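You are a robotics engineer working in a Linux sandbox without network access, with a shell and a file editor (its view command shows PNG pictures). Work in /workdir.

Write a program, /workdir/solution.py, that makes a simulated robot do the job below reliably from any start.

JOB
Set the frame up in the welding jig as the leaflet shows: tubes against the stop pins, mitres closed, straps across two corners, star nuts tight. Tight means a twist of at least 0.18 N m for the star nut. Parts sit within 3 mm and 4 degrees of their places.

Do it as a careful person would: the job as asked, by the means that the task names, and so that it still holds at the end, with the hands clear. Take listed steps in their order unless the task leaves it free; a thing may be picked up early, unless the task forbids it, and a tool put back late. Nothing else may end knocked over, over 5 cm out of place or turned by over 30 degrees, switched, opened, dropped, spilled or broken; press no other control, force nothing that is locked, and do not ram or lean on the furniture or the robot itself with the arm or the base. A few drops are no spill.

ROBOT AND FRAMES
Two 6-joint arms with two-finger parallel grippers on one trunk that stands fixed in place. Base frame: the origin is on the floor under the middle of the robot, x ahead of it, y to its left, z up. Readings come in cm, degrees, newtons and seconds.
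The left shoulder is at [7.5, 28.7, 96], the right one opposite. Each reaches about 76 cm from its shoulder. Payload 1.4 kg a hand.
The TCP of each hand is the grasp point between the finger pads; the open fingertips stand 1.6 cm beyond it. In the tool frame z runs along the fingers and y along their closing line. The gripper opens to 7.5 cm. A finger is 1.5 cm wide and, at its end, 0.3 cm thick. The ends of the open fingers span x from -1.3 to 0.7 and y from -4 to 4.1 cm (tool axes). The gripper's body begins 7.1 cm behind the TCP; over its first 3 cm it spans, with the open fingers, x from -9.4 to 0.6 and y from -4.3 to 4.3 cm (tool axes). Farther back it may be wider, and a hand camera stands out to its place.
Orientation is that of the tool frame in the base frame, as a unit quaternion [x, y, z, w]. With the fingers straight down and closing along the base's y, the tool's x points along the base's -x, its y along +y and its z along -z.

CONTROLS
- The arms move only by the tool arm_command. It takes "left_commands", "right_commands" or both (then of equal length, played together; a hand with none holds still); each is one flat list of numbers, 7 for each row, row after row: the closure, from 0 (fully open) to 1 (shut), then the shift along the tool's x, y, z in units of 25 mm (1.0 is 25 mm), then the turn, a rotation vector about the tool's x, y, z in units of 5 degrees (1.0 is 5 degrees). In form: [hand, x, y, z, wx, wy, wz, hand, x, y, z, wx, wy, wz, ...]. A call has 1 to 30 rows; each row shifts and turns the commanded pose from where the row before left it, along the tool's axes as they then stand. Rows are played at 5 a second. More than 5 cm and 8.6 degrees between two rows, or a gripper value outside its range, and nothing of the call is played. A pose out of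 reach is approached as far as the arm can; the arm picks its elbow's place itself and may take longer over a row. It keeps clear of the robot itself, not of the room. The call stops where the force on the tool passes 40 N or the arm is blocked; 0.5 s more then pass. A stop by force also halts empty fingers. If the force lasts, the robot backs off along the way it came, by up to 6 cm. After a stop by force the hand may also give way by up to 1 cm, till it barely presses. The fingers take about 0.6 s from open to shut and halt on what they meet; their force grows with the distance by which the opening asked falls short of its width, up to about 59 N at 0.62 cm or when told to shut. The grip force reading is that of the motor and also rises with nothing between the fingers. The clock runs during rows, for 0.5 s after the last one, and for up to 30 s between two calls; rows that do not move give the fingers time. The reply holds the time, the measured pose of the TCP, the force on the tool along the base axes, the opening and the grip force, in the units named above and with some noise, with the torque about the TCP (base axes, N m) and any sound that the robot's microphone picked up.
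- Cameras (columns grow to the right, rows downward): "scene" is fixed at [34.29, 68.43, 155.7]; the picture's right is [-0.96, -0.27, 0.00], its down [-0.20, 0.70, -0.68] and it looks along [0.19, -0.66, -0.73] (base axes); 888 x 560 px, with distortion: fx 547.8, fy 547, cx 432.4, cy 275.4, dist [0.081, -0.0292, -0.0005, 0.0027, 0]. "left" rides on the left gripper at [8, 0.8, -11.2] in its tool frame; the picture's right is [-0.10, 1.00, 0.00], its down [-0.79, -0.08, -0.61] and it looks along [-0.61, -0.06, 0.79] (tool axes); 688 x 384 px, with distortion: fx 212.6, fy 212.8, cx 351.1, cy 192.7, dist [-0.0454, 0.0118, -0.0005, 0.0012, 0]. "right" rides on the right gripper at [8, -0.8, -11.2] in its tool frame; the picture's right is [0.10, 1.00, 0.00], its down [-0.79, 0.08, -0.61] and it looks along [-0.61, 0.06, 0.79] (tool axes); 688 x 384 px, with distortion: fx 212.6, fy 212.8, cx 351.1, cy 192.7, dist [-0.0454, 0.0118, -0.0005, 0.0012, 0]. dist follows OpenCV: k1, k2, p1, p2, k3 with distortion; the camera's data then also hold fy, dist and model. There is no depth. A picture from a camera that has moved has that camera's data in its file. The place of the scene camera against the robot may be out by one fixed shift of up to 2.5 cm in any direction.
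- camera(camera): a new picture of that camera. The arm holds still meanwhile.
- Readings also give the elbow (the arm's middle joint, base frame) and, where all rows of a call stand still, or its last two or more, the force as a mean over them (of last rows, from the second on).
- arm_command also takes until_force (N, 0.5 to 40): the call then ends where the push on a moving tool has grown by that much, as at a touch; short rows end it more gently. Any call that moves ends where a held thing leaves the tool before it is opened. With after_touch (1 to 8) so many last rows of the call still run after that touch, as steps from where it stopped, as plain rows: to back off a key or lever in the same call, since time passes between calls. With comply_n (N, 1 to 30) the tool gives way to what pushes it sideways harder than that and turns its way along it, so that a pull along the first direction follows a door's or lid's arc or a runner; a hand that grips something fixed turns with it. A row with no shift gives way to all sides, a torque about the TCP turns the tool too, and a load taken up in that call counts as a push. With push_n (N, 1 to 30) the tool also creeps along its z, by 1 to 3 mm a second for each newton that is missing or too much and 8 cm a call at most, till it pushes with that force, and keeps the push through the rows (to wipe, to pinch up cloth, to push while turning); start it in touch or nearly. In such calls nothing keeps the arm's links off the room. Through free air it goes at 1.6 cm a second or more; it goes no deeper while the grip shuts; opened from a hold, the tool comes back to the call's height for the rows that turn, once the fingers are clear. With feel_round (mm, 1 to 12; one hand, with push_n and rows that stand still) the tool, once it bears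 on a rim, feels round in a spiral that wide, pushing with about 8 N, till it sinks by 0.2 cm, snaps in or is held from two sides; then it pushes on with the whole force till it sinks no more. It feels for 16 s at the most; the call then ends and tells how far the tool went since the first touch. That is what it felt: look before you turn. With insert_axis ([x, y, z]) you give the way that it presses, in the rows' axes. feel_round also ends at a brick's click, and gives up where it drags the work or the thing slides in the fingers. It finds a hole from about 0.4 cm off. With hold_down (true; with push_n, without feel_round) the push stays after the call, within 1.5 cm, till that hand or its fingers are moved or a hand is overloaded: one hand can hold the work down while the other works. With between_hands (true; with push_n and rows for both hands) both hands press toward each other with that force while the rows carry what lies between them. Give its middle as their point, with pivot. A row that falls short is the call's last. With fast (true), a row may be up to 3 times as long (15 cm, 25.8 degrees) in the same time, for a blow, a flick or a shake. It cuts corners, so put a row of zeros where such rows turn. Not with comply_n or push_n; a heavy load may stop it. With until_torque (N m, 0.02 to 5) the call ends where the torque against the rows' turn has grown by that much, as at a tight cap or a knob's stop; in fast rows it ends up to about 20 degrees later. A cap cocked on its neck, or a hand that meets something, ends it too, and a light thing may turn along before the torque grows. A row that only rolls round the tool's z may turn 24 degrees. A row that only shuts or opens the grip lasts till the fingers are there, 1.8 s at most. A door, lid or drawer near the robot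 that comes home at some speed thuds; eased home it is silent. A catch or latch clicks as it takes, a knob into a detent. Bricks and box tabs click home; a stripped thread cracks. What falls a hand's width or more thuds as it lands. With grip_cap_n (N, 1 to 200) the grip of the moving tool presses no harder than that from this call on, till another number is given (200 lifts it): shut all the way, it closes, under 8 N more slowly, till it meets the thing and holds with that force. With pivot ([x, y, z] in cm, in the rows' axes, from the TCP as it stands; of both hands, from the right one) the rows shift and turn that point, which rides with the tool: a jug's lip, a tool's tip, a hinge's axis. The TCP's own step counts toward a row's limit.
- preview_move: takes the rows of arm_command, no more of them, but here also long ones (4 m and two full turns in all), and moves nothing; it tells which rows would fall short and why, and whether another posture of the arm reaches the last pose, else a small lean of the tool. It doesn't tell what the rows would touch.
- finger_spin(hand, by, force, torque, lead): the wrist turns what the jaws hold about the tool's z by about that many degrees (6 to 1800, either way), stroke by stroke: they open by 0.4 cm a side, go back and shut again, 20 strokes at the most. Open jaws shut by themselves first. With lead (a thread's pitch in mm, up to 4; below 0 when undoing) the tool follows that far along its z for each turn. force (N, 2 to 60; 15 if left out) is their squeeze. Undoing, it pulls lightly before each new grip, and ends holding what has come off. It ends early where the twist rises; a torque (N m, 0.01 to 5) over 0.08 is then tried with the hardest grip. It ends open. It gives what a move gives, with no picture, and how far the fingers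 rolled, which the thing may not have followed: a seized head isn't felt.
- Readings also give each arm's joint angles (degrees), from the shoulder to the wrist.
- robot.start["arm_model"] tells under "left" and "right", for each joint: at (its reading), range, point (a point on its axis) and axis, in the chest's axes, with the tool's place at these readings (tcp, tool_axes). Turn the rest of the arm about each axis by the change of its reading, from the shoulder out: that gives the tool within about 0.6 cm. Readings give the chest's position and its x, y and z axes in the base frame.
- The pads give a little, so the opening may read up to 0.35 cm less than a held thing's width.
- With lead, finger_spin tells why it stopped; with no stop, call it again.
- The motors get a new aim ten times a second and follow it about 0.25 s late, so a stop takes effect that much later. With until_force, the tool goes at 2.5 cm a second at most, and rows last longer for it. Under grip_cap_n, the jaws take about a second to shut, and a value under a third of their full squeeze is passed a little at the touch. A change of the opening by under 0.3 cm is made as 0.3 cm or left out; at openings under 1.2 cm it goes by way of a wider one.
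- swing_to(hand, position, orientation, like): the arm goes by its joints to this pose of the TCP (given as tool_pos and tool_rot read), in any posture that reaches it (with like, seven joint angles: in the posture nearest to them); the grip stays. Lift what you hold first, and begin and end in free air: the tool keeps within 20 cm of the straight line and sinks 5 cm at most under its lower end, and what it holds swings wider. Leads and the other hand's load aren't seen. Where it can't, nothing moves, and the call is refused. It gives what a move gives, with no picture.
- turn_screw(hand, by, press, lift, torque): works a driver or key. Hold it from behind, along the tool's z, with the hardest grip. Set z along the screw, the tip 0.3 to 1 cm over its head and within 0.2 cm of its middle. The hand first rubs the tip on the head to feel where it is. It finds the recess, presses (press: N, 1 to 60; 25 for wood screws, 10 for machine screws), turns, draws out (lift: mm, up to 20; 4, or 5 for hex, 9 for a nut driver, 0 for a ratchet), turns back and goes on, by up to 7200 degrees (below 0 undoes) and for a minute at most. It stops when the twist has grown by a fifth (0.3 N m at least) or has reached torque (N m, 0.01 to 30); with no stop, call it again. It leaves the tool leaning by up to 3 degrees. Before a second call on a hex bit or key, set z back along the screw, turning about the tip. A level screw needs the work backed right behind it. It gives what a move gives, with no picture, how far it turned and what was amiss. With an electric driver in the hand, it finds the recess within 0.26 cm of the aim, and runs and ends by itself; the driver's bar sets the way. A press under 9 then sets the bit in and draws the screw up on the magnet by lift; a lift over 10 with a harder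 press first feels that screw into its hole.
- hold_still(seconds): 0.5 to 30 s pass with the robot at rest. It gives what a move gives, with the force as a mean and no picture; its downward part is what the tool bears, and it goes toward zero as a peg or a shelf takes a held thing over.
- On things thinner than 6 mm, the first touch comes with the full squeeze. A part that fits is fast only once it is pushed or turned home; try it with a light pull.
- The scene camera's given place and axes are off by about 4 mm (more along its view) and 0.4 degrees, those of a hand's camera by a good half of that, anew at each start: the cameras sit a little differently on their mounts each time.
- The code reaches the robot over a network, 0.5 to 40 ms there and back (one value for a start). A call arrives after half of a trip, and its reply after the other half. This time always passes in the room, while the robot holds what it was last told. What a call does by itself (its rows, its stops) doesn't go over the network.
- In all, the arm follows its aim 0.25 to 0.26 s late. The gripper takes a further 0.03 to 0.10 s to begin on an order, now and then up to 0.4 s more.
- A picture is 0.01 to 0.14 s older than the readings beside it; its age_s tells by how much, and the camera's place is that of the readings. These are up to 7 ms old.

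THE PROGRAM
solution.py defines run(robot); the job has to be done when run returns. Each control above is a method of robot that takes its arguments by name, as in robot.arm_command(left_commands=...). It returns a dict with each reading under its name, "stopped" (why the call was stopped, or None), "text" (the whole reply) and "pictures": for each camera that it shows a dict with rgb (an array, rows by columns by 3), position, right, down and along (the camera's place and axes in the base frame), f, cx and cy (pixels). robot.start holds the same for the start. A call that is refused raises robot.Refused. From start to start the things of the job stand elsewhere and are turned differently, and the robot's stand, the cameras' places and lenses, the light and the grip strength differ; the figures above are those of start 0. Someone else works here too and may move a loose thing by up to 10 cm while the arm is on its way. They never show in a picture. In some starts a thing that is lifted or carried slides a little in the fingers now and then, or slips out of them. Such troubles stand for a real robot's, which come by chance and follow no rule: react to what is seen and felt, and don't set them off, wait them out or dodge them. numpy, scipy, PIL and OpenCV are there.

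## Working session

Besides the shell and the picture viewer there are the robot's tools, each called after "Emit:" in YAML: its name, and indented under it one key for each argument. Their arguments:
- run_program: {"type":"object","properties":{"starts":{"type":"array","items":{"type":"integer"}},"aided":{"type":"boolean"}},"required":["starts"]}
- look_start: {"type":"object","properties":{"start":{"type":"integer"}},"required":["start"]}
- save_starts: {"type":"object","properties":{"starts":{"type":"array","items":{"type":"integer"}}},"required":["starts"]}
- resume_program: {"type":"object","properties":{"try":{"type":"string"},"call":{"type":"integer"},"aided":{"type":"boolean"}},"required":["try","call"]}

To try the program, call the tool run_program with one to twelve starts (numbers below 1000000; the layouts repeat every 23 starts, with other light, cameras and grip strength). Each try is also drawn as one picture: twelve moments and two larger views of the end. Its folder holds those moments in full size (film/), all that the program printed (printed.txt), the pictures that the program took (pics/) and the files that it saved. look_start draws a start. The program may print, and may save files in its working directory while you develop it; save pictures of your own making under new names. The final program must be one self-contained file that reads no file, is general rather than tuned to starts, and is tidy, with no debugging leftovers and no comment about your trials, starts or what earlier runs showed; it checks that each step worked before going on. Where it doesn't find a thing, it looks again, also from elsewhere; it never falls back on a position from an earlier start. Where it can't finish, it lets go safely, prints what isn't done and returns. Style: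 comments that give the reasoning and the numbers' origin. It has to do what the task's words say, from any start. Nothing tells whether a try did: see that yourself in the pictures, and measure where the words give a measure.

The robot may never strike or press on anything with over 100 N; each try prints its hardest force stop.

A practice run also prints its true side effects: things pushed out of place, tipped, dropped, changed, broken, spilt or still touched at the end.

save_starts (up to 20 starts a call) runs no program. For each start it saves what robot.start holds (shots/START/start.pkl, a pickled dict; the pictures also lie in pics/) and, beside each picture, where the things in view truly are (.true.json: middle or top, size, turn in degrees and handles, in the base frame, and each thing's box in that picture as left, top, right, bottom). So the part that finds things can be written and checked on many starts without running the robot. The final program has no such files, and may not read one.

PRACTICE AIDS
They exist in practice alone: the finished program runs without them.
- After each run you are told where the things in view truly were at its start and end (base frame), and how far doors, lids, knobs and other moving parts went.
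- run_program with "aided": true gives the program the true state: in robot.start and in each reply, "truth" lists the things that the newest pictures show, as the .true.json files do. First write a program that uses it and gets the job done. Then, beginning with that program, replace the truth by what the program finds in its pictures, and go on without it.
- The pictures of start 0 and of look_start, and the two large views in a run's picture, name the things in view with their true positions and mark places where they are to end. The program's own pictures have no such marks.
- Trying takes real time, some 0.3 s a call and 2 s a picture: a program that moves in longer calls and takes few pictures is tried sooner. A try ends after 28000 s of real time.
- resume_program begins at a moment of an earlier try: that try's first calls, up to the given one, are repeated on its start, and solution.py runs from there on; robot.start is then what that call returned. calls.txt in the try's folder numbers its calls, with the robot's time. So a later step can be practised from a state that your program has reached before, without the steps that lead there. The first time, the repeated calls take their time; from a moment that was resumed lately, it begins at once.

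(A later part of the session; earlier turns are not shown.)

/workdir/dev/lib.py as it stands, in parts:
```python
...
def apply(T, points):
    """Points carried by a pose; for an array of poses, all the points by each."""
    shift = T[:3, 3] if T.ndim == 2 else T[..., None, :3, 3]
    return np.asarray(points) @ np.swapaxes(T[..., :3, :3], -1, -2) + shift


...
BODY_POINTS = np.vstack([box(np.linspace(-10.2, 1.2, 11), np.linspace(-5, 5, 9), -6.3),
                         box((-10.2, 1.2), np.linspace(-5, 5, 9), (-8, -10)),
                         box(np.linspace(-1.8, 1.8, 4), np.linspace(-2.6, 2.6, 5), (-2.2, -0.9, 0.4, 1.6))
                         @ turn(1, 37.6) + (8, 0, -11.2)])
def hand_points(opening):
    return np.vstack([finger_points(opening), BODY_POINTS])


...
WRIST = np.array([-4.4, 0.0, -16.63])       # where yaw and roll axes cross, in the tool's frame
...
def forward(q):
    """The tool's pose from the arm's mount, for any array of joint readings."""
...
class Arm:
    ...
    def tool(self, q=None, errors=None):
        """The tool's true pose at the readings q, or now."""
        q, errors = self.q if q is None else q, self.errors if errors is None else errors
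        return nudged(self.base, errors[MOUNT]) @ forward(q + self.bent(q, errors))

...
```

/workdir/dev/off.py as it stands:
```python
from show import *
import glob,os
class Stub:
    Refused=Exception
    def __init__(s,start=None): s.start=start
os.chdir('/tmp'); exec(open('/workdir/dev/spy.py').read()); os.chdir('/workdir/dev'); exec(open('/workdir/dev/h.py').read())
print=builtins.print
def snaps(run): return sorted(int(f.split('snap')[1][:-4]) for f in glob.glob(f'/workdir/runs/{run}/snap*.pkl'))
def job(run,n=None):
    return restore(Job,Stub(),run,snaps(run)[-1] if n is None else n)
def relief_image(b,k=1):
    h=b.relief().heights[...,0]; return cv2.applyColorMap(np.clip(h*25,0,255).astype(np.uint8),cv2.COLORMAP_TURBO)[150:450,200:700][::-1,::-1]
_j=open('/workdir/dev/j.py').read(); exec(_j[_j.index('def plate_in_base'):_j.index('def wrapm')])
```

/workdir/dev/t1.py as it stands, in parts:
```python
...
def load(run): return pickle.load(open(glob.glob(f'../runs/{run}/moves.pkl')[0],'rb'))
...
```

Emit:
run_program:
  starts: [124,125,126,127,128,129,130,131]
  aided: true

```text
start 124: the program ran to its end; ended at 4040 s after 1354 calls; force stops 0; side effects: none; picture: runs/050_start124/film.png
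truly, at the start (base frame, cm): red stop pin middle [63.3, 11.2, 76.2], turned -65.0 degrees; red stop pin middle [53.5, -5.5, 76.7], turned -90.0 degrees; red stop pin middle [45.7, -15.6, 76.2], turned -108.0 degrees; red stop pin middle [69.4, -15.9, 76.2], turned -55.0 degrees; long mitred tube middle [66.2, 49.6, 75.0], turned -81.0 degrees; long mitred tube middle [54.5, 54.3, 75.0], turned -74.0 degrees; short mitred tube middle [42.6, 56.4, 75.0], turned -108.0 degrees; short mitred tube middle [43.3, 38.4, 75.0], turned -166.0 degrees; corner strap middle [37.2, -5.4, 74.5], turned -118.0 degrees; corner strap middle [44.9, -0.2, 74.5], turned -91.0 degrees; star nut middle [46.4, -9.5, 75.0], turned 29.0 degrees; star nut middle [44.4, -27.1, 75.0], turned 49.0 degrees; large gear wheel middle [47.5, -72.2, 74.8], turned -90.0 degrees
truly, at the end (base frame, cm): 
! the stop pin is not where it should be
! the left arm was stopped in row 5 (left hand): the held thing left the tool; the commanded pose is now the m
! INJ star nut row 3/21 z5
SHOVE [503 964s cpu117] star nut [  2. -19.   1.] [-0.  0. -1.]
SHOVE [532 1050s cpu134] star nut [  0. -21.   1.] [ 0.  0. -1.]
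SHOVE [608 1301s cpu194] star nut [ -5. -21.   1.] [ 0.  0. -1.]
SHOVE [680 1561s cpu252] star nut [-10. -21.   1.] [ 0.  0. -1.]
SHOVE [766 1874s cpu337] star nut [-14. -19.   1.] [-0.  0. -1.]
SHOVE [806 2033s cpu381] star nut [-15. -21.   1.] [-0.  0. -1.]
SHOVE [845 2189s cpu423] star nut [-16. -25.   1.] [ 0.  0. -1.]
SHOVE [888 2353s cpu467] star nut [-15. -26.   1.] [ 0. -0. -1.]
SHOVE [963 2614s cpu521] star nut [-17. -23.   1.] [ 0. -0. -1.]
SHOVE [986 2707s cpu551] star nut [-15. -24.   1.] [ 0. -0. -1.]
SHOVE [1060 2966s cpu628] star nut [-16. -26.   1.] [ 0. -0. -1.]
SHOVE [1102 3140s cpu668] star nut [-15. -24.   1.] [ 0.  0. -1.]
SHOVE [1153 3316s cpu709] star nut [-16. -25.   1.] [ 0.  0. -1.]
SHOVE [1194 3451s cpu745] star nut [-16. -30.   1.] [ 0. -0. -1.]
SHOVE [1233 3604s cpu785] star nut [-15. -27.   1.] [ 0.  0. -1.]
SHOVE [1307 3867s cpu834] star nut [-15. -24.   1.] [ 0. -0. -1.]
END [1354 4040s cpu868] troubles 19 undone 3 ['right strap', 'left star nut'] 707 MB

start 125: the program ran to its end; ended at 2679 s after 1110 calls; force stops 1, the hardest at 44 N; side effects: none; picture: runs/050_start125/film.png
truly, at the start (base frame, cm): red stop pin middle [54.0, -5.9, 76.2], turned -158.0 degrees; red stop pin middle [62.2, -11.7, 76.2], turned 108.0 degrees; red stop pin middle [47.0, -13.9, 76.2], turned -56.0 degrees; red stop pin middle [68.6, -20.1, 76.2], turned -103.0 degrees; long mitred tube middle [67.4, 38.9, 75.0], turned 77.0 degrees; long mitred tube middle [57.4, 41.5, 75.0], turned -106.0 degrees; short mitred tube middle [48.0, 46.2, 75.0], turned 77.0 degrees; short mitred tube middle [34.7, 31.6, 75.0], turned -2.0 degrees; corner strap middle [38.0, -19.5, 74.5], turned -145.0 degrees; corner strap middle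 [35.0, -3.7, 74.5], turned -86.0 degrees; star nut middle [37.3, -33.0, 75.0], turned 53.0 degrees; star nut middle [44.8, -33.4, 75.0], turned -165.0 degrees; stop pin holder middle [53.5, -18.1, 75.2], turned -90.0 degrees
truly, at the end (base frame, cm): red stop pin middle [38.5, 18.0, 76.8], turned 158.0 degrees; red stop pin middle [48.5, 23.0, 76.8], turned 106.0 degrees; red stop pin middle [38.5, 3.0, 76.8], turned -56.0 degrees; red stop pin middle [43.5, 23.0, 76.8], turned -38.0 degrees; long mitred tube middle [51.2, 10.4, 77.6], turned 90.0 degrees; long mitred tube middle [40.9, 10.6, 77.6], turned -90.0 degrees; short mitred tube middle [46.0, 20.8, 77.6], turned -180.0 degrees; short mitred tube middle [46.0, 0.2, 77.6], turned 0.0 degrees; corner strap middle [43.6, 18.0, 79.1], turned 45.0 degrees; corner strap middle [48.4, 3.0, 79.1], turned -135.0 degrees; star nut middle [30.5, -30.7, 75.0], turned -165.0 degrees; star nut middle [48.5, 3.0, 81.4], turned 75.0 degrees; stop pin holder middle [53.4, -18.1, 75.2], turned -89.0 degrees
! INJ stop pin row 6/20 z9
! INJ star nut row 6/22 z7
! INJ star nut row 5/38 z5
! INJ star nut row 7/47 z4
! INJ star nut row 9/25 z7
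SHOVE [505 976s cpu120] star nut [  2. -31.   1.] [ 0. -0. -1.]
SHOVE [536 1066s cpu151] star nut [  2. -32.   1.] [ 0. -0. -1.]
SHOVE [600 1246s cpu202] star nut [  2. -30.   1.] [ 0. -0. -1.]
SHOVE [631 1357s cpu233] star nut [ -2. -33.   1.] [ 0.  0. -1.]
SHOVE [661 1451s cpu267] star nut [ -8. -34.   1.] [ 0. -0. -1.]
SHOVE [691 1543s cpu300] star nut [-11. -36.   1.] [ 0.  0. -1.]
SHOVE [752 1705s cpu340] star nut [-16. -37.   1.] [ 0.  0. -1.]
! the right arm was stopped in row 3 (right hand): the force on the tool passed its limit at 44 N (the reading
SHOVE [769 1757s cpu346] star nut [-16. -37.   1.] [ 0.  0. -1.]
SHOVE [831 1915s cpu392] star nut [-16. -37.   1.] [ 0. -0. -1.]
SHOVE [865 2012s cpu423] star nut [-15. -39.   1.] [ 0.  0. -1.]
SHOVE [896 2093s cpu451] star nut [-14. -43.   1.] [ 0.  0. -1.]
SHOVE [956 2256s cpu494] star nut [-16. -40.   1.] [-0.  0. -1.]
SHOVE [987 2341s cpu522] star nut [-16. -39.   1.] [ 0.  0. -1.]
SHOVE [1078 2615s cpu592] star nut [-16. -41.   1.] [-0.  0. -1.]
END [1110 2679s cpu606] troubles 19 undone 2 ['left star nut', 'right star nut'] 707 MB

start 126: the program ran to its end; ended at 1257 s after 584 calls; force stops 0; side effects: none; picture: runs/050_start126/film.png
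truly, at the start (base frame, cm): red stop pin middle [59.4, 9.4, 76.2], turned 171.0 degrees; red stop pin middle [62.9, 0.2, 76.2], turned -164.0 degrees; red stop pin middle [48.5, -5.7, 76.7], turned -90.0 degrees; red stop pin middle [58.2, -7.8, 76.2], turned -78.0 degrees; long mitred tube middle [59.6, 54.1, 75.0], turned 155.0 degrees; long mitred tube middle [45.4, 52.0, 75.0], turned -92.0 degrees; short mitred tube middle [30.9, 61.6, 75.0], turned 170.0 degrees; short mitred tube middle [35.6, 48.6, 75.0], turned -62.0 degrees; corner strap middle [30.0, 8.2, 74.5], turned 27.0 degrees; corner strap middle [40.9, 0.0, 74.5], turned -99.0 degrees; star nut middle [28.9, -6.3, 75.0], turned -148.0 degrees; star nut middle [42.0, -10.7, 75.0], turned 4.0 degrees; large gear wheel middle [42.5, -67.2, 74.8], turned -90.0 degrees; long gear shaft middle [51.5, -67.8, 78.3], turned -90.0 degrees
truly, at the end (base frame, cm): red stop pin middle [43.5, 38.0, 76.8], turned -160.0 degrees; red stop pin middle [38.5, 38.0, 76.8], turned -134.0 degrees; red stop pin middle [33.5, 18.0, 76.8], turned -60.0 degrees; red stop pin middle [33.5, 33.0, 76.8], turned -15.0 degrees; long mitred tube middle [46.3, 25.6, 77.6], turned 90.0 degrees; long mitred tube middle [35.8, 25.6, 77.6], turned -90.0 degrees; short mitred tube middle [40.9, 15.3, 77.6], turned 0.0 degrees; short mitred tube middle [41.1, 35.7, 77.6], turned -180.0 degrees; corner strap middle [38.5, 33.0, 79.1], turned -135.0 degrees; corner strap middle [43.5, 18.1, 79.1], turned 45.0 degrees; star nut middle [38.5, 33.0, 80.6], turned 15.0 degrees; star nut middle [43.5, 18.0, 80.6], turned 68.0 degrees; large gear wheel middle [42.5, -67.2, 74.8], turned -90.0 degrees; long gear shaft middle [51.5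, -67.8, 78.3], turned -90.0 degrees
! INJ stop pin row 5/37 z10
! INJ star nut row 12/37 z7
! INJ star nut row 5/26 z6
! INJ star nut row 4/17 z7
END [584 1257s cpu60] troubles 4 undone 0 [] 408 MB

start 127: the program ran to its end; ended at 3451 s after 1177 calls; force stops 0; side effects: none; picture: runs/050_start127/film.png
truly, at the start (base frame, cm): red stop pin middle [59.0, 0.5, 76.2], turned 118.0 degrees; red stop pin middle [63.3, -5.4, 76.2], turned -112.0 degrees; red stop pin middle [63.0, -11.2, 76.2], turned 98.0 degrees; red stop pin middle [66.2, -23.8, 76.2], turned 144.0 degrees; long mitred tube middle [65.0, 35.1, 75.0], turned -70.0 degrees; long mitred tube middle [53.0, 40.2, 75.0], turned -95.0 degrees; short mitred tube middle [38.7, 45.5, 75.0], turned 15.0 degrees; short mitred tube middle [39.2, 34.7, 75.0], turned -77.0 degrees; corner strap middle [31.6, -10.9, 74.5], turned -71.0 degrees; corner strap middle [38.2, -9.8, 74.5], turned -96.0 degrees; star nut middle [46.1, -7.7, 75.0], turned -19.0 degrees; star nut middle [35.4, -20.9, 75.0], turned -72.0 degrees; stop pin holder middle [53.5, -18.1, 75.2], turned -90.0 degrees
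truly, at the end (base frame, cm): red stop pin middle [48.5, 23.0, 76.8], turned 130.0 degrees; red stop pin middle [43.5, 23.0, 76.8], turned -67.0 degrees; red stop pin middle [38.5, 18.0, 76.8], turned 114.0 degrees; red stop pin middle [38.5, 3.0, 76.8], turned 143.0 degrees; long mitred tube middle [51.3, 10.4, 77.6], turned 90.0 degrees; long mitred tube middle [40.8, 10.5, 77.6], turned -90.0 degrees; short mitred tube middle [46.0, 0.3, 77.6], turned 0.0 degrees; short mitred tube middle [46.1, 20.8, 77.6], turned -180.0 degrees; corner strap middle [43.6, 18.0, 79.1], turned 45.0 degrees; corner strap middle [48.5, 2.9, 79.1], turned -135.0 degrees; star nut middle [30.4, -19.8, 75.0], turned -118.0 degrees; star nut middle [48.5, 3.0, 81.4], turned 69.0 degrees; stop pin holder middle [53.5, -18.1, 75.2], turned -90.0 degrees
! INJ star nut row 3/50 z5
! INJ star nut row 2/46 z5
SHOVE [357 648s cpu68] star nut [  1. -21.   1.] [ 0.  0. -1.]
SHOVE [402 806s cpu112] star nut [  1. -23.   1.] [ 0.  0. -1.]
SHOVE [438 943s cpu153] star nut [ -4. -23.   1.] [ 0. -0. -1.]
SHOVE [461 1030s cpu182] star nut [ -6. -22.   1.] [ 0.  0. -1.]
SHOVE [501 1177s cpu225] star nut [-10. -22.   1.] [ 0. -0. -1.]
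SHOVE [573 1403s cpu279] star nut [-13. -20.   1.] [ 0. -0. -1.]
SHOVE [648 1664s cpu341] star nut [-16. -16.   1.] [-0.  0. -1.]
SHOVE [692 1839s cpu386] star nut [-14. -20.   1.] [-0. -0. -1.]
SHOVE [762 2082s cpu447] star nut [-14. -24.   1.] [-0. -0. -1.]
SHOVE [784 2166s cpu479] star nut [-15. -22.   1.] [ 0. -0. -1.]
SHOVE [822 2304s cpu525] star nut [-16. -24.   1.] [ 0.  0. -1.]
SHOVE [860 2440s cpu567] star nut [-15. -22.   1.] [ 0. -0. -1.]
SHOVE [898 2576s cpu605] star nut [-16. -26.   1.] [ 0.  0. -1.]
SHOVE [966 2795s cpu666] star nut [-14. -31.   1.] [ 0.  0. -1.]
SHOVE [1038 3034s cpu721] star nut [-16. -32.   1.] [-0.  0. -1.]
SHOVE [1104 3235s cpu766] star nut [-16. -35.   1.] [ 0.  0. -1.]
SHOVE [1138 3329s cpu795] star nut [-15. -33.   1.] [ 0.  0. -1.]
END [1177 3451s cpu822] troubles 19 undone 2 ['left star nut', 'right star nut'] 722 MB

start 128: the program ran to its end; ended at 3377 s after 1277 calls; force stops 0; side effects: none; picture: runs/050_start128/film.png
truly, at the start (base frame, cm): red stop pin middle [48.7, -7.0, 75.2], turned 106.0 degrees; red stop pin middle [57.6, -11.2, 76.7], turned -74.0 degrees; red stop pin middle [59.0, -16.1, 76.7], turned -74.0 degrees; red stop pin middle [66.8, -28.0, 76.2], turned -1.0 degrees; long mitred tube middle [63.0, 37.1, 75.0], turned 132.0 degrees; long mitred tube middle [50.8, 42.2, 75.0], turned -90.0 degrees; short mitred tube middle [43.4, 47.4, 75.0], turned -92.0 degrees; short mitred tube middle [38.4, 37.5, 75.0], turned 8.0 degrees; corner strap middle [32.3, -6.5, 74.5], turned 131.0 degrees; corner strap middle [42.3, -4.7, 74.5], turned -77.0 degrees; star nut middle [31.4, -21.7, 75.0], turned -110.0 degrees; star nut middle [42.3, -15.4, 75.0], turned -28.0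 degrees; large gear wheel middle [47.5, -77.2, 74.8], turned -90.0 degrees
truly, at the end (base frame, cm): 
! the left arm was stopped in row 6 (left hand): the held thing left the tool; the commanded pose is now the m
! the left arm was stopped in row 6 (left hand): the held thing left the tool; the commanded pose is now the m
TOPPLE [293 517s cpu50]
TOPPLE [319 567s cpu55]
! INJ star nut row 11/20 z10
! a star nut was not found
! INJ star nut row 4/27 z3
! INJ star nut row 12/49 z5
SHOVE [772 1675s cpu279] star nut [ -6. -29.   1.] [-0. -0. -1.]
TOPPLE [804 1786s cpu303]
! INJ star nut row 6/41 z6
SHOVE [823 1828s cpu328] star nut [-11. -30.   1.] [ 0.  0. -1.]
SHOVE [842 1891s cpu353] star nut [-15. -29.   1.] [-0.  0. -1.]
SHOVE [910 2108s cpu413] star nut [-15. -32.   1.] [-0.  0. -1.]
SHOVE [942 2220s cpu452] star nut [-16. -30.   1.] [-0. -0. -1.]
SHOVE [976 2331s cpu490] star nut [-14. -33.   1.] [-0.  0. -1.]
SHOVE [1013 2454s cpu525] star nut [-16. -32.   1.] [-0. -0. -1.]
SHOVE [1051 2577s cpu560] star nut [-15. -29.   1.] [-0. -0. -1.]
SHOVE [1087 2704s cpu604] star nut [-15. -24.   1.] [-0.  0. -1.]
SHOVE [1125 2844s cpu649] star nut [-14. -28.   1.] [-0. -0. -1.]
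SHOVE [1164 2982s cpu691] star nut [-16. -24.   1.] [-0. -0. -1.]
SHOVE [1202 3119s cpu731] star nut [-14. -21.   1.] [-0. -0. -1.]
END [1277 3377s cpu780] troubles 19 undone 2 ['left star nut', 'right star nut'] 751 MB

start 129: the program ran to its end; ended at 3076 s after 1178 calls; force stops 1, the hardest at 40 N; side effects: none; picture: runs/050_start129/film.png
truly, at the start (base frame, cm): red stop pin middle [60.6, 1.0, 76.2], turned 146.0 degrees; red stop pin middle [62.7, -5.8, 76.2], turned 168.0 degrees; red stop pin middle [67.6, -4.4, 76.2], turned 150.0 degrees; red stop pin middle [56.2, -25.9, 76.2], turned -32.0 degrees; long mitred tube middle [55.6, 45.8, 75.0], turned -82.0 degrees; long mitred tube middle [49.4, 50.3, 75.0], turned -90.0 degrees; short mitred tube middle [35.3, 59.7, 75.0], turned -22.0 degrees; short mitred tube middle [38.9, 46.7, 75.0], turned -93.0 degrees; corner strap middle [37.2, -1.2, 74.5], turned -63.0 degrees; corner strap middle [45.8, -0.5, 74.5], turned -98.0 degrees; star nut middle [46.4, -22.8, 75.0], turned 108.0 degrees; star nut middle [42.3, -11.5, 75.0], turned -67.0 degrees; large gear wheel middle [47.5, -72.2, 74.8], turned -90.0 degrees; stop pin holder middle [53.5, -8.1, 75.2], turned -90.0 degrees
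truly, at the end (base frame, cm): 
! INJ stop pin row 2/17 z8
! INJ star nut row 5/54 z4
SHOVE [353 593s cpu43] star nut [  4. -43.   1.] [ 0.  0. -1.]
SHOVE [365 623s cpu51] star nut [ -2. -44.   1.] [ 0. -0. -1.]
SHOVE [385 672s cpu63] star nut [ -6. -46.   1.] [ 0. -0. -1.]
SHOVE [448 851s cpu101] star nut [-11. -46.   1.] [-0.  0. -1.]
SHOVE [480 952s cpu119] star nut [-16. -46.   1.] [-0. -0. -1.]
SHOVE [514 1045s cpu144] star nut [-17. -41.   1.] [ 0. -0. -1.]
SHOVE [580 1244s cpu188] star nut [-16. -37.   1.] [ 0. -0. -1.]
! the left arm was stopped in row 7 (left hand): the force on the tool passed its limit at 40 N (the readings 
SHOVE [657 1493s cpu242] star nut [-15. -38.   1.] [ 0. -0. -1.]
SHOVE [696 1622s cpu277] star nut [-15. -36.   1.] [-0. -0. -1.]
SHOVE [764 1840s cpu332] star nut [-17. -38.   1.] [-0. -0. -1.]
SHOVE [806 1986s cpu367] star nut [-15. -38.   1.] [ 0. -0. -1.]
SHOVE [871 2190s cpu415] star nut [-14. -42.   1.] [ 0. -0. -1.]
SHOVE [904 2293s cpu440] star nut [-16. -43.   1.] [-0. -0. -1.]
SHOVE [936 2381s cpu464] star nut [-16. -39.   1.] [-0.  0. -1.]
SHOVE [1008 2604s cpu503] star nut [-15. -42.   1.] [-0. -0. -1.]
SHOVE [1071 2770s cpu543] star nut [-16. -46.   1.] [-0.  0. -1.]
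SHOVE [1139 2961s cpu588] star nut [-16. -44.   1.] [ 0.  0. -1.]
END [1178 3076s cpu606] troubles 19 undone 2 ['left star nut', 'right star nut'] 741 MB

start 130: the program ran to its end; ended at 2370 s after 879 calls; force stops 0; side effects: none; picture: runs/050_start130/film.png
truly, at the start (base frame, cm): red stop pin middle [59.5, 13.5, 76.2], turned -176.0 degrees; red stop pin middle [48.3, -3.3, 76.7], turned -92.0 degrees; red stop pin middle [48.1, -8.5, 76.7], turned -92.0 degrees; red stop pin middle [59.5, 0.7, 76.2], turned 59.0 degrees; long mitred tube middle [61.1, 53.7, 75.0], turned -62.0 degrees; long mitred tube middle [47.2, 59.1, 75.0], turned -94.0 degrees; short mitred tube middle [33.6, 64.5, 75.0], turned -95.0 degrees; short mitred tube middle [31.3, 47.6, 75.0], turned -121.0 degrees; corner strap middle [29.9, 7.2, 74.5], turned 54.0 degrees; corner strap middle [39.8, -2.2, 74.5], turned -100.0 degrees; star nut middle [30.1, -9.9, 75.0], turned 83.0 degrees; star nut middle [39.4, -13.0, 75.0], turned -34.0 degrees; large gear wheel middle [42.5, -67.2, 74.8], turned -90.0 degrees; stop pin holder middle [48.2, -5.9, 75.2], turned -92.0 degrees; long gear shaft middle [51.5, -67.8, 78.3], turned -90.0 degrees
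truly, at the end (base frame, cm): red stop pin middle [38.5, 38.0, 76.8], turned -41.0 degrees; red stop pin middle [43.5, 38.0, 76.8], turned -170.0 degrees; red stop pin middle [33.5, 18.0, 76.8], turned 74.0 degrees; red stop pin middle [33.5, 33.0, 76.8], turned 134.0 degrees; long mitred tube middle [46.4, 25.5, 77.6], turned 90.0 degrees; long mitred tube middle [35.8, 25.6, 77.6], turned -90.0 degrees; short mitred tube middle [41.0, 15.4, 77.6], turned 0.0 degrees; short mitred tube middle [41.1, 35.7, 77.6], turned -180.0 degrees; corner strap middle [43.6, 18.0, 79.1], turned 45.0 degrees; corner strap middle [38.4, 33.0, 79.1], turned 45.0 degrees; star nut middle [21.9, 19.8, 75.0], turned -5.0 degrees; star nut middle [38.5, 33.0, 81.4], turned -152.0 degrees; large gear wheel middle [42.5, -67.2, 74.8], turned -90.0 degrees; stop pin holder middle [48.2, -5.9, 75.2], turned -92.0 degrees; long gear shaft middle [51.5, -67.8, 78.3], turned -90.0 degrees
! the short tube is not where it should be
! the short tube is not where it should be
! INJ star nut row 8/30 z7
! INJ star nut row 7/43 z5
SHOVE [444 826s cpu83] star nut [ -5. -19.   1.] [-0. -0. -1.]
SHOVE [516 1058s cpu140] star nut [ -7. -22.   1.] [-0.  0. -1.]
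SHOVE [545 1175s cpu165] star nut [-10. -19.   1.] [-0. -0. -1.]
SHOVE [585 1326s cpu203] star nut [-15. -20.   1.] [-0. -0. -1.]
SHOVE [626 1477s cpu240] star nut [-15. -23.   1.] [-0.  0. -1.]
SHOVE [664 1614s cpu278] star nut [-15. -17.   1.] [-0. -0. -1.]
SHOVE [689 1708s cpu302] star nut [-16. -15.   1.] [ 0. -0. -1.]
SHOVE [706 1767s cpu316] star nut [-16. -11.   1.] [ 0. -0. -1.]
SHOVE [729 1846s cpu344] star nut [-17.  -8.   1.] [-0. -0. -1.]
SHOVE [754 1931s cpu368] star nut [-17.  -7.   1.] [ 0. -0. -1.]
SHOVE [800 2084s cpu409] star nut [-17.  -7.   1.] [ 0. -0. -1.]
SHOVE [823 2171s cpu431] star nut [-18.  -6.   1.] [-0. -0. -1.]
SHOVE [839 2227s cpu442] star nut [-19.  -6.   1.] [-0.  0. -1.]
! no finger gets at the star nut
SHOVE [854 2276s cpu462] star nut [-19.  -6.   1.] [-0. -0. -1.]
! no finger gets at the star nut
SHOVE [873 2343s cpu484] star nut [-19.  -6.   1.] [-0. -0. -1.]
! no finger gets at the star nut
END [879 2370s cpu485] troubles 19 undone 2 ['left star nut', 'right star nut'] 634 MB

start 131: the program ran to its end; ended at 4639 s after 1560 calls; force stops 0; side effects: none; picture: runs/050_start131/film.png
truly, at the start (base frame, cm): red stop pin middle [54.7, -5.8, 76.2], turned -58.0 degrees; red stop pin middle [59.3, -14.4, 76.2], turned 40.0 degrees; red stop pin middle [72.6, -18.9, 76.2], turned 110.0 degrees; red stop pin middle [48.6, -31.0, 76.2], turned -145.0 degrees; long mitred tube middle [61.3, 38.1, 75.0], turned 126.0 degrees; long mitred tube middle [49.4, 37.9, 75.0], turned -94.0 degrees; short mitred tube middle [39.3, 53.5, 75.0], turned 122.0 degrees; short mitred tube middle [35.6, 33.8, 75.0], turned 31.0 degrees; corner strap middle [31.5, -6.2, 74.5], turned -111.0 degrees; corner strap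 middle [43.5, -10.5, 74.5], turned -59.0 degrees; star nut middle [33.9, -27.1, 75.0], turned 63.0 degrees; star nut middle [41.1, -26.1, 75.0], turned -111.0 degrees; stop pin holder middle [53.5, -18.1, 75.2], turned -90.0 degrees
truly, at the end (base frame, cm): 
! INJ star nut row 10/23 z9
! INJ star nut row 11/20 z10
! INJ star nut row 2/46 z9
SHOVE [552 1147s cpu179] star nut [  2. -22.   1.] [ 0.  0. -1.]
SHOVE [587 1279s cpu229] star nut [ -4. -19.   1.] [ 0.  0. -1.]
SHOVE [658 1528s cpu292] star nut [  2. -24.   1.] [ 0.  0. -1.]
SHOVE [694 1672s cpu343] star nut [ -9. -20.   1.] [-0. -0. -1.]
SHOVE [763 1909s cpu405] star nut [  1. -25.   1.] [ 0.  0. -1.]
SHOVE [848 2230s cpu499] star nut [  1. -27.   1.] [ 0. -0. -1.]
SHOVE [948 2566s cpu601] star nut [ -3. -28.   1.] [-0.  0. -1.]
SHOVE [983 2699s cpu654] star nut [-14. -21.   1.] [-0. -0. -1.]
SHOVE [1054 2952s cpu719] star nut [ -6. -26.   1.] [ 0.  0. -1.]
SHOVE [1081 3064s cpu753] star nut [-15. -17.   1.] [ 0. -0. -1.]
SHOVE [1153 3310s cpu818] star nut [-12. -27.   1.] [ 0.  0. -1.]
SHOVE [1216 3504s cpu868] star nut [-16. -13.   1.] [ 0. -0. -1.]
SHOVE [1287 3748s cpu931] star nut [-16. -24.   1.] [-0.  0. -1.]
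SHOVE [1352 3956s cpu990] star nut [-14. -16.   1.] [ 0. -0. -1.]
SHOVE [1416 4178s cpu1048] star nut [-15. -27.   1.] [-0.  0. -1.]
SHOVE [1479 4369s cpu1100] star nut [-16. -17.   1.] [ 0. -0. -1.]
END [1560 4639s cpu1146] troubles 19 undone 2 ['left star nut', 'right star nut'] 749 MB
```

```bash
cd /workdir; grep -a -B7 -A2 "passed its limit" runs/050_start125/dbg.txt | cut -c1-260; echo; grep -a -B7 -A2 "passed its limit" runs/050_start129/dbg.txt | cut -c1-260; sed -n '755,760p' runs/050_start125/calls.txt | cut -c1-150; grep -ah "FOUND star nut" runs/050_*/dbg.txt | awk '{print $NF, $(NF-2)}' | sort | uniq -c | sort -rn | head -12
```

```text
   review short tube [ -0.02 -10.25   3.61] [ 0.01 -0.01  0.    0.    0.   -0.06] 0.84 132
   review strap [ 2.4  -7.58  5.1 ] [ 0.03  0.07 -0.    0.    0.    0.33] 0.68 144
   review star nut [ 2.47 -7.56  7.38] [0.03 0.04 0.   0.   0.   0.59] 0.58 175
   found star nut [-15.6  -36.68   1.06] [ 0. -0. -1.] 0.41
   picked out; missing [] [752 1705s cpu335]
   FOUND star nut [-15.6  -36.68   1.06] [ 0.  0. -1.] 0.41 true-belief [18.1  29.18  6.34] tilt 0 vs 180
SHOVE [752 1705s cpu340] star nut [-16. -37.   1.] [ 0.  0. -1.]
Trouble: the right arm was stopped in row 3 (right hand): the force on the tool passed its limit at 44 N (the readings are from after the stop) (hand on the robot's body); the commanded pose is now the measured one
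RECOVER [760 1744s cpu341]
   review star nut [-15.6  -36.68   1.06] [ 0.02  0.12  0.    0.   -0.    0.13] 0.45 176

   review strap [-2.53  7.58  5.1 ] [-0.    0.02  0.   -0.    0.    0.38] 0.6 131
   review strap [ 2.54 -7.56  5.1 ] [ 0.02  0.03 -0.    0.   -0.   -0.16] 0.62 159
   review star nut [-2.53  7.48  7.38] [ 0.05  0.    0.    0.   -0.    0.58] 0.66 180
   found star nut [-15.68 -36.74   1.06] [ 0.  0. -1.] 0.42
   picked out; missing [] [580 1244s cpu181]
   FOUND star nut [-15.68 -36.74   1.06] [ 0. -0. -1.] 0.42 
SHOVE [580 1244s cpu188] star nut [-16. -37.   1.] [ 0. -0. -1.]
Trouble: the left arm was stopped in row 7 (left hand): the force on the tool passed its limit at 40 N (the readings are from after the stop); the commanded pose is now the measured one
RECOVER [589 1290s cpu189]
   picked out; missing ['star nut'] [603 1327s cpu197]
755 1738.0 s arm_command
756 1739.1 s arm_command
757 1739.2 s camera
758 1741.1 s arm_command
759 1742.5 s arm_command
760 1743.5 s arm_command
     68 180 180
      6 180 0
      6 0.43 -0.
      4 0.44 0.
      4 0 0
      3 0.53 0.
      3 0.45 -0.
      2 0.49 -0.
      2 0.48 -0.
      2 0.45 0.
      2 0.44 -0.
      2 0.43 0.
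```

```bash
cd /workdir/dev; cat r5.py; for r in 124 125 126 127 128 129 130 131; do echo == $r; grep -a -A6 "INJ star" ../runs/050_start$r/dbg.txt | grep -a "INJ\|FOUND\|MISSING" | cut -c1-150; done
```

```text
from off import *
import sys,time
def tele(b,leg,place):
    start,which,grip,end=leg; start.part.T=end.part.T.copy(); b.log.append(('LR'[which]+start.part.kind.name[:2].replace('st',{'stop pin':'p','strap':'s','star nut':'n'}.get(start.part.kind.name,'')))+('' if place else str(end.part.place[:2].round().astype(int).tolist()).replace(' ',''))+(f'!{min(s.room[grip,s.cost[which,grip].argmin()] for s in (start,end))}' if min(s.room[grip,s.cost[which,grip].argmin()] for s in (start,end))<.2 else ''))
Job.carry=tele; Job.check_jig=lambda b:None; Job.tighten=lambda b,p:setattr(p,'tight',True)
def shove(b,p): b.log.append('SHOVE '+p.kind.name); raise Trouble
Job.shove=shove
for run in sys.argv[1:]:
    run=run.split('/')[-1]
    try: b=job(run,snaps(run)[0])
    except Exception as e: print(run,e); continue
    b.area=np.array([(-24.0, -58.0), (32.0, 64.0)]); b.find_bounds(loadlog(run,lambda n:n<=snaps(run)[0])); b.log=[]; t=time.time()
    try:
        while b.advance(): pass
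    except Trouble: pass
    print(run[9:],int(run[9:])%23,b.area.ravel()[[0,3]],len(b.log),' '.join(x for x in b.log if len(x)>3),round(time.time()-t))
== 124
Trouble: INJ star nut row 3/21 z5
   MISSING star nut set()
== 125
Trouble: INJ star nut row 6/22 z7
Trouble: INJ star nut row 5/38 z5
   MISSING star nut {(-1.0, -44.0, 1.0, 0), (2.0, -31.0, 1.0, 180)}
Trouble: INJ star nut row 7/47 z4
   FOUND star nut [  0.93 -39.56   1.05] [-0.  0.  1.] 0.67 true-belief [-0.03 -0.04 -0.05] tilt 0 vs 0
Trouble: INJ star nut row 9/25 z7
== 126
Trouble: INJ star nut row 12/37 z7
   FOUND star nut [  3.01 -24.68   2.14] [-0.99  0.12  0.06] 0.59 true-belief [-0.01  0.18 -0.24] tilt 90 vs 87
Trouble: INJ star nut row 5/26 z6
Trouble: INJ star nut row 4/17 z7
== 127
Trouble: INJ star nut row 3/50 z5
Trouble: INJ star nut row 2/46 z5
   FOUND star nut [-10.   -31.62   1.05] [-0.  0.  1.] 0.63 true-belief [-0.1   0.02 -0.05] tilt 0 vs 0
== 128
Trouble: INJ star nut row 11/20 z10
Trouble: INJ star nut row 4/27 z3
   FOUND star nut [-10.43 -31.56   1.05] [-0.  0.  1.] 0.68 true-belief [ 0.03 -0.04 -0.05] tilt 0 vs 0
Trouble: INJ star nut row 12/49 z5
   MISSING star nut set()
Trouble: INJ star nut row 6/41 z6
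   MISSING star nut {(-2.0, 8.0, 7.0, 0), (-11.0, -30.0, 1.0, 180)}
== 129
Trouble: INJ star nut row 5/54 z4
   FOUND star nut [  3.92 -43.33   1.06] [ 0.  0. -1.] 0.62 true-belief [ 0.08  0.03 -0.06] tilt 180 vs 180
== 130
Trouble: INJ star nut row 8/30 z7
Trouble: INJ star nut row 7/43 z5
== 131
Trouble: INJ star nut row 10/23 z9
   MISSING star nut set()
Trouble: INJ star nut row 11/20 z10
Trouble: INJ star nut row 2/46 z9
   MISSING star nut {(2.0, -22.0, 1.0, 180), (-4.0, -20.0, 1.0, 180)}
```

```bash
cd /workdir/dev; python3 - <<'E'
from off import *
import pickle
for run,n in (('050_start125',760),('050_start129',589)):
    M=pickle.load(open(f'/workdir/runs/{run}/moves.pkl','rb')); b=job(run,n)
    for m in M:
        if n-5<=m['n']<=n+2:
            a=b.arms[m['side']=='right']; T=a.mount@forward(m['q']); P=apply(T,BODY_POINTS); k=P[:,0].argmin()
            print(run[-3:],m['n'],m['side'],'q',m['q'].round(),'tcp',T[:3,3].round(1),'z',T[:3,2].round(2),'nearest body pt',P[k].round(1),BODY_POINTS[k].round(1),'wrist',apply(T,WRIST).round(1),'F',m['F'])
    a=b.busy; T=a.mount@forward(a.q); P=apply(T,BODY_POINTS); k=P[:,0].argmin(); print('  at stop',a.side,a.q.round(),T[:3,3].round(1),P[k].round(1),BODY_POINTS[k].round(1),'lowest',apply(a.tool(),hand_points(0))[:,2].min().round(1))
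    print('  other',[x.q.round() for x in b.arms if x is not a])
E
sed -n '581,590p' ../runs/050_start129/calls.txt
```

```text
125 756 right q [ -8. -34. 169.  -3. -19. -32.] tcp [ 30.  -30.2  85.8] z [ 0.73  0.22 -0.64] nearest body pt [ 14.5 -34.5  88.4] [  7.9   2.6 -14. ] wrist [ 20.1 -31.9  99.7] F [1.0, -0.8, 0.6]
125 758 right q [ -7. -17. 163.  -1. -17. -32.] tcp [ 29.9 -30.5  82.5] z [ 0.59  0.21 -0.78] nearest body pt [ 14.6 -35.4  84.9] [ 10.8   2.6 -11.8] wrist [ 23.  -32.1  98.2] F [-1.3, 3.2, 20.6]
125 759 right q [ -7. -11. 160.   0. -15. -32.] tcp [ 29.5 -30.6  81.2] z [ 0.51  0.21 -0.83] nearest body pt [ 14.5 -35.4  85. ] [ 10.8   2.6 -11.8] wrist [ 24.2 -32.1  97.4] F [-0.7, 3.7, 29.2]
125 761 right q [ -6. -10. 160.   1. -14. -32.] tcp [ 29.5 -30.8  80.9] z [ 0.5   0.19 -0.85] nearest body pt [ 14.5 -35.4  85.1] [ 10.8   2.6 -11.8] wrist [ 24.5 -32.1  97.3] F [0.4, 0.3, 0.4]
  at stop right [ -6. -10. 160.   2. -14. -32.] [ 29.1 -31.   80.8] [ 14.2 -35.4  85.3] [ 10.8   2.6 -11.8] lowest 5.1
  other [array([65., 10., 85., 75., -0., -0.])]
129 584 left q [-60.  36. 129. -42.  14.  69.] tcp [ 30.3 -13.   80.5] z [ 0.19 -0.83 -0.53] nearest body pt [17.5 -7.6 86.3] [-10.2  -5.  -10. ] wrist [23.7 -1.2 91.1] F [-0.5, -0.4, -1.0]
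129 586 left q [-61.  36. 128. -42.  14.  69.] tcp [ 30.4 -13.4  80.7] z [ 0.19 -0.83 -0.52] nearest body pt [17.5 -8.  86.4] [-10.2  -5.  -10. ] wrist [23.7 -1.5 91.2] F [0.3, -1.5, -0.5]
129 587 left q [-61.  37. 129. -43.  14.  69.] tcp [ 30.  -13.   80.1] z [ 0.19 -0.83 -0.53] nearest body pt [17.2 -7.6 86. ] [-10.2  -5.  -10. ] wrist [23.5 -1.2 90.7] F [-0.6, -0.3, -0.8]
129 588 left q [-61.  44. 128. -49.  14.  69.] tcp [ 30.1 -13.2  76.7] z [ 0.19 -0.83 -0.53] nearest body pt [17.3 -7.8 82.7] [-10.2  -5.  -10. ] wrist [23.5 -1.4 87.4] F [-0.3, 0.3, -0.7]
129 590 left q [-63.  46. 123. -47.  11.  68.] tcp [ 30.2 -15.6  77.1] z [ 0.21 -0.83 -0.52] nearest body pt [ 17.2 -10.3  82.8] [-10.2  -5.  -10. ] wrist [23.3 -3.8 87.6] F [0.3, -0.3, -0.5]
  at stop left [-63.  46. 123. -47.  11.  68.] [ 30.2 -15.6  77.1] [ 17.2 -10.3  82.8] [-10.2  -5.  -10. ] lowest 0.4
  other [array([-65.,  10.,  86.,  74.,  -0.,   0.])]
581 1271.5 s arm_command
582 1273.4 s arm_command
583 1280.0 s arm_command
584 1283.8 s arm_command
585 1283.8 s camera
586 1285.0 s arm_command
587 1286.1 s arm_command
588 1288.2 s arm_command
589 1290.0 s arm_command
590 1291.2 s arm_command
```

View /workdir/runs/050_start125/film.png

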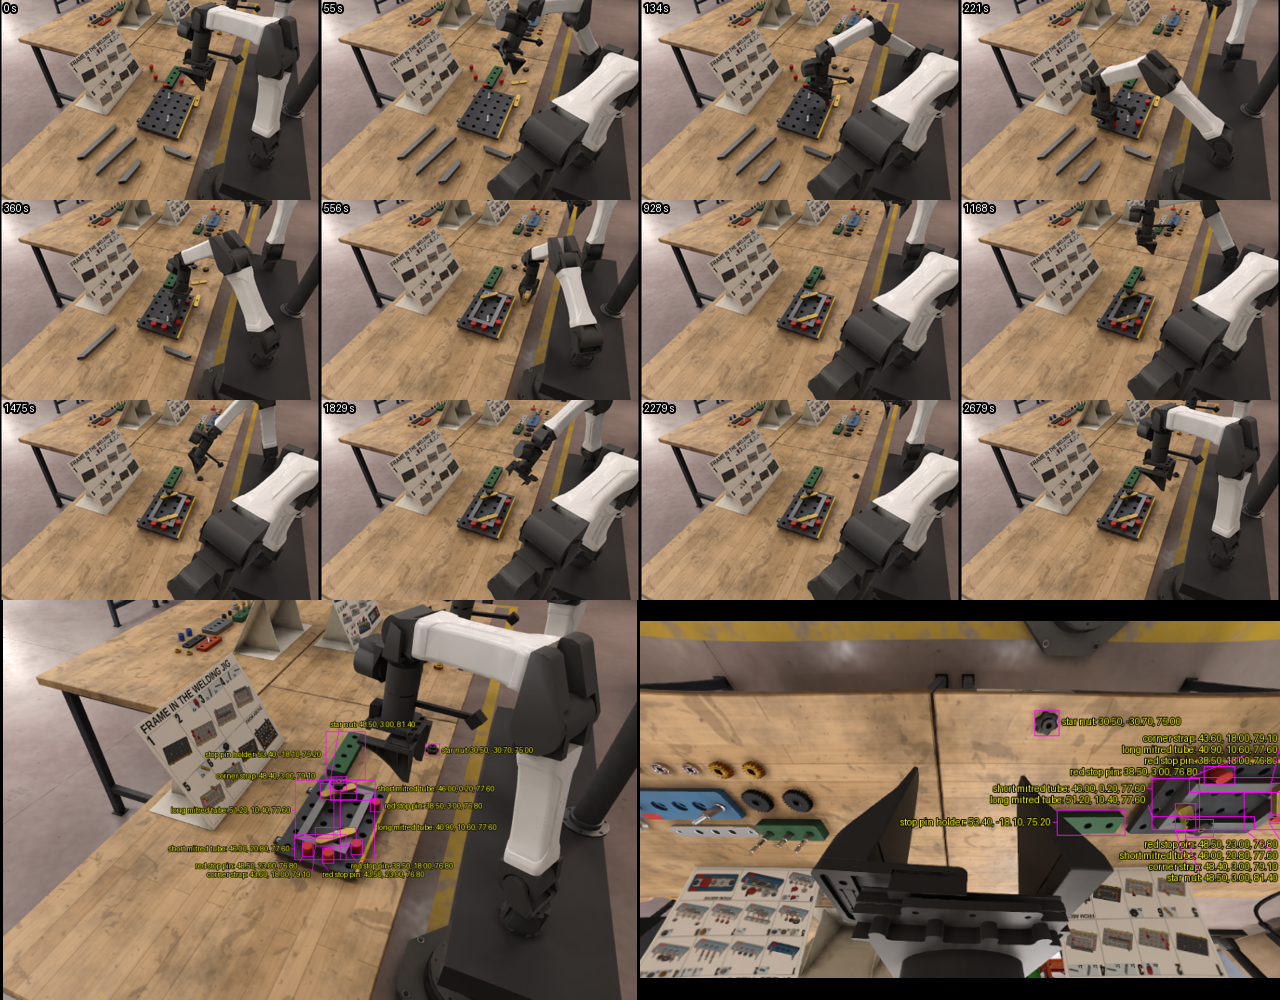

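```bash
cd /workdir/dev; python3 - <<'E'
from off import *
import pickle,glob
b=job('050_start125'); print(b.arms[0].mount[:3,3])
C=BODY_POINTS
for f in sorted(glob.glob('/workdir/runs/0[45][0-9]*/moves.pkl'))[-34:]:
    M=pickle.load(open(f,'rb')); best=[(99,),(99,)]
    for m in M:
        a=b.arms[m['side']=='right']; P=apply(a.mount@forward(np.vstack([m['path'][::2],m['q']])),C)
        for k,zmax in enumerate((87,92)):
            x=np.where(P[...,2]<zmax,P[...,0],99); i=np.unravel_index(x.argmin(),x.shape)
            best[k]=min(best[k],(round(x.min(),1),*P[i][1:].round().tolist(),m['n'],'cam' if C[i[1],0]>3 else 'body'))
    print(f.split('/')[-2],*[' '.join(map(str,x)) for x in best],sep=' | ')
E
```

```text
[ 6. 30. 96.]
043_start100 | 20.3 16.0 79.0 276 cam | 20.3 16.0 79.0 276 cam
043_start68 | 24.1 -14.0 85.0 429 body | 24.0 -13.0 90.0 427 body
043_start75 | 21.6 17.0 84.0 70 cam | 21.5 17.0 88.0 72 cam
043_start76 | 21.8 -7.0 77.0 352 cam | 21.5 38.0 92.0 576 cam
043_start91 | 23.2 -15.0 81.0 524 body | 23.2 -15.0 81.0 524 body
043_start93 | 24.8 7.0 77.0 156 cam | 24.8 7.0 77.0 156 cam
043_start98 | 19.6 68.0 81.0 207 body | 19.6 68.0 81.0 207 body
043_start99 | 21.9 39.0 86.0 623 cam | 21.5 38.0 92.0 620 cam
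044_start91 | 30.4 8.0 83.0 110 cam | 30.4 8.0 83.0 110 cam
045_start100 | 30.6 17.0 81.0 152 cam | 30.6 17.0 81.0 152 cam
046_start99 | 26.5 10.0 81.0 229 cam | 26.5 10.0 81.0 229 cam
047_start100 | 29.1 15.0 76.0 244 cam | 29.1 15.0 76.0 244 cam
048_start101 | 21.4 7.0 81.0 121 cam | 16.1 23.0 92.0 257 cam
048_start102 | 19.1 34.0 85.0 279 cam | 17.9 34.0 91.0 277 cam
048_start103 | 17.7 16.0 85.0 114 cam | 17.0 -6.0 89.0 337 cam
048_start114 | 24.5 -14.0 83.0 394 body | 24.5 -14.0 83.0 394 body
048_start116 | 24.6 7.0 77.0 153 cam | 24.6 7.0 77.0 153 cam
048_start121 | 21.1 16.0 85.0 56 cam | 20.1 27.0 91.0 153 cam
048_start122 | 21.7 38.0 86.0 260 cam | 21.5 38.0 92.0 257 cam
048_start123 | 22.1 -9.0 86.0 354 cam | 21.4 30.0 92.0 275 cam
049_start104 | 19.0 2.0 81.0 143 body | 19.0 2.0 81.0 143 body
049_start105 | 18.2 -13.0 87.0 462 cam | 16.5 -11.0 91.0 462 cam
049_start106 | 15.6 15.0 86.0 587 cam | 13.1 11.0 91.0 587 cam
049_start107 | 20.0 2.0 82.0 503 body | 19.2 -11.0 89.0 535 cam
049_start108 | 18.2 -41.0 87.0 687 body | 16.1 -36.0 92.0 687 body
049_start109 | 18.3 -7.0 81.0 262 body | 18.2 -1.0 88.0 374 body
050_start124 | 15.3 -3.0 84.0 1239 cam | 13.9 -11.0 91.0 1243 cam
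050_start125 | 14.1 -27.0 79.0 1090 cam | 13.7 -33.0 90.0 958 cam
050_start126 | 16.8 -6.0 83.0 341 body | 16.6 -5.0 91.0 339 body
050_start127 | 15.8 -11.0 84.0 865 cam | 15.2 -23.0 91.0 1139 cam
050_start128 | 16.8 -8.0 86.0 945 body | 15.7 25.0 92.0 197 cam
050_start129 | 16.3 -8.0 84.0 592 body | 15.7 -31.0 91.0 1083 cam
050_start130 | 13.9 10.0 86.0 759 body | 5.0 25.0 92.0 270 cam
050_start131 | 17.1 -9.0 84.0 1220 cam | 16.5 -16.0 91.0 1288 cam
```

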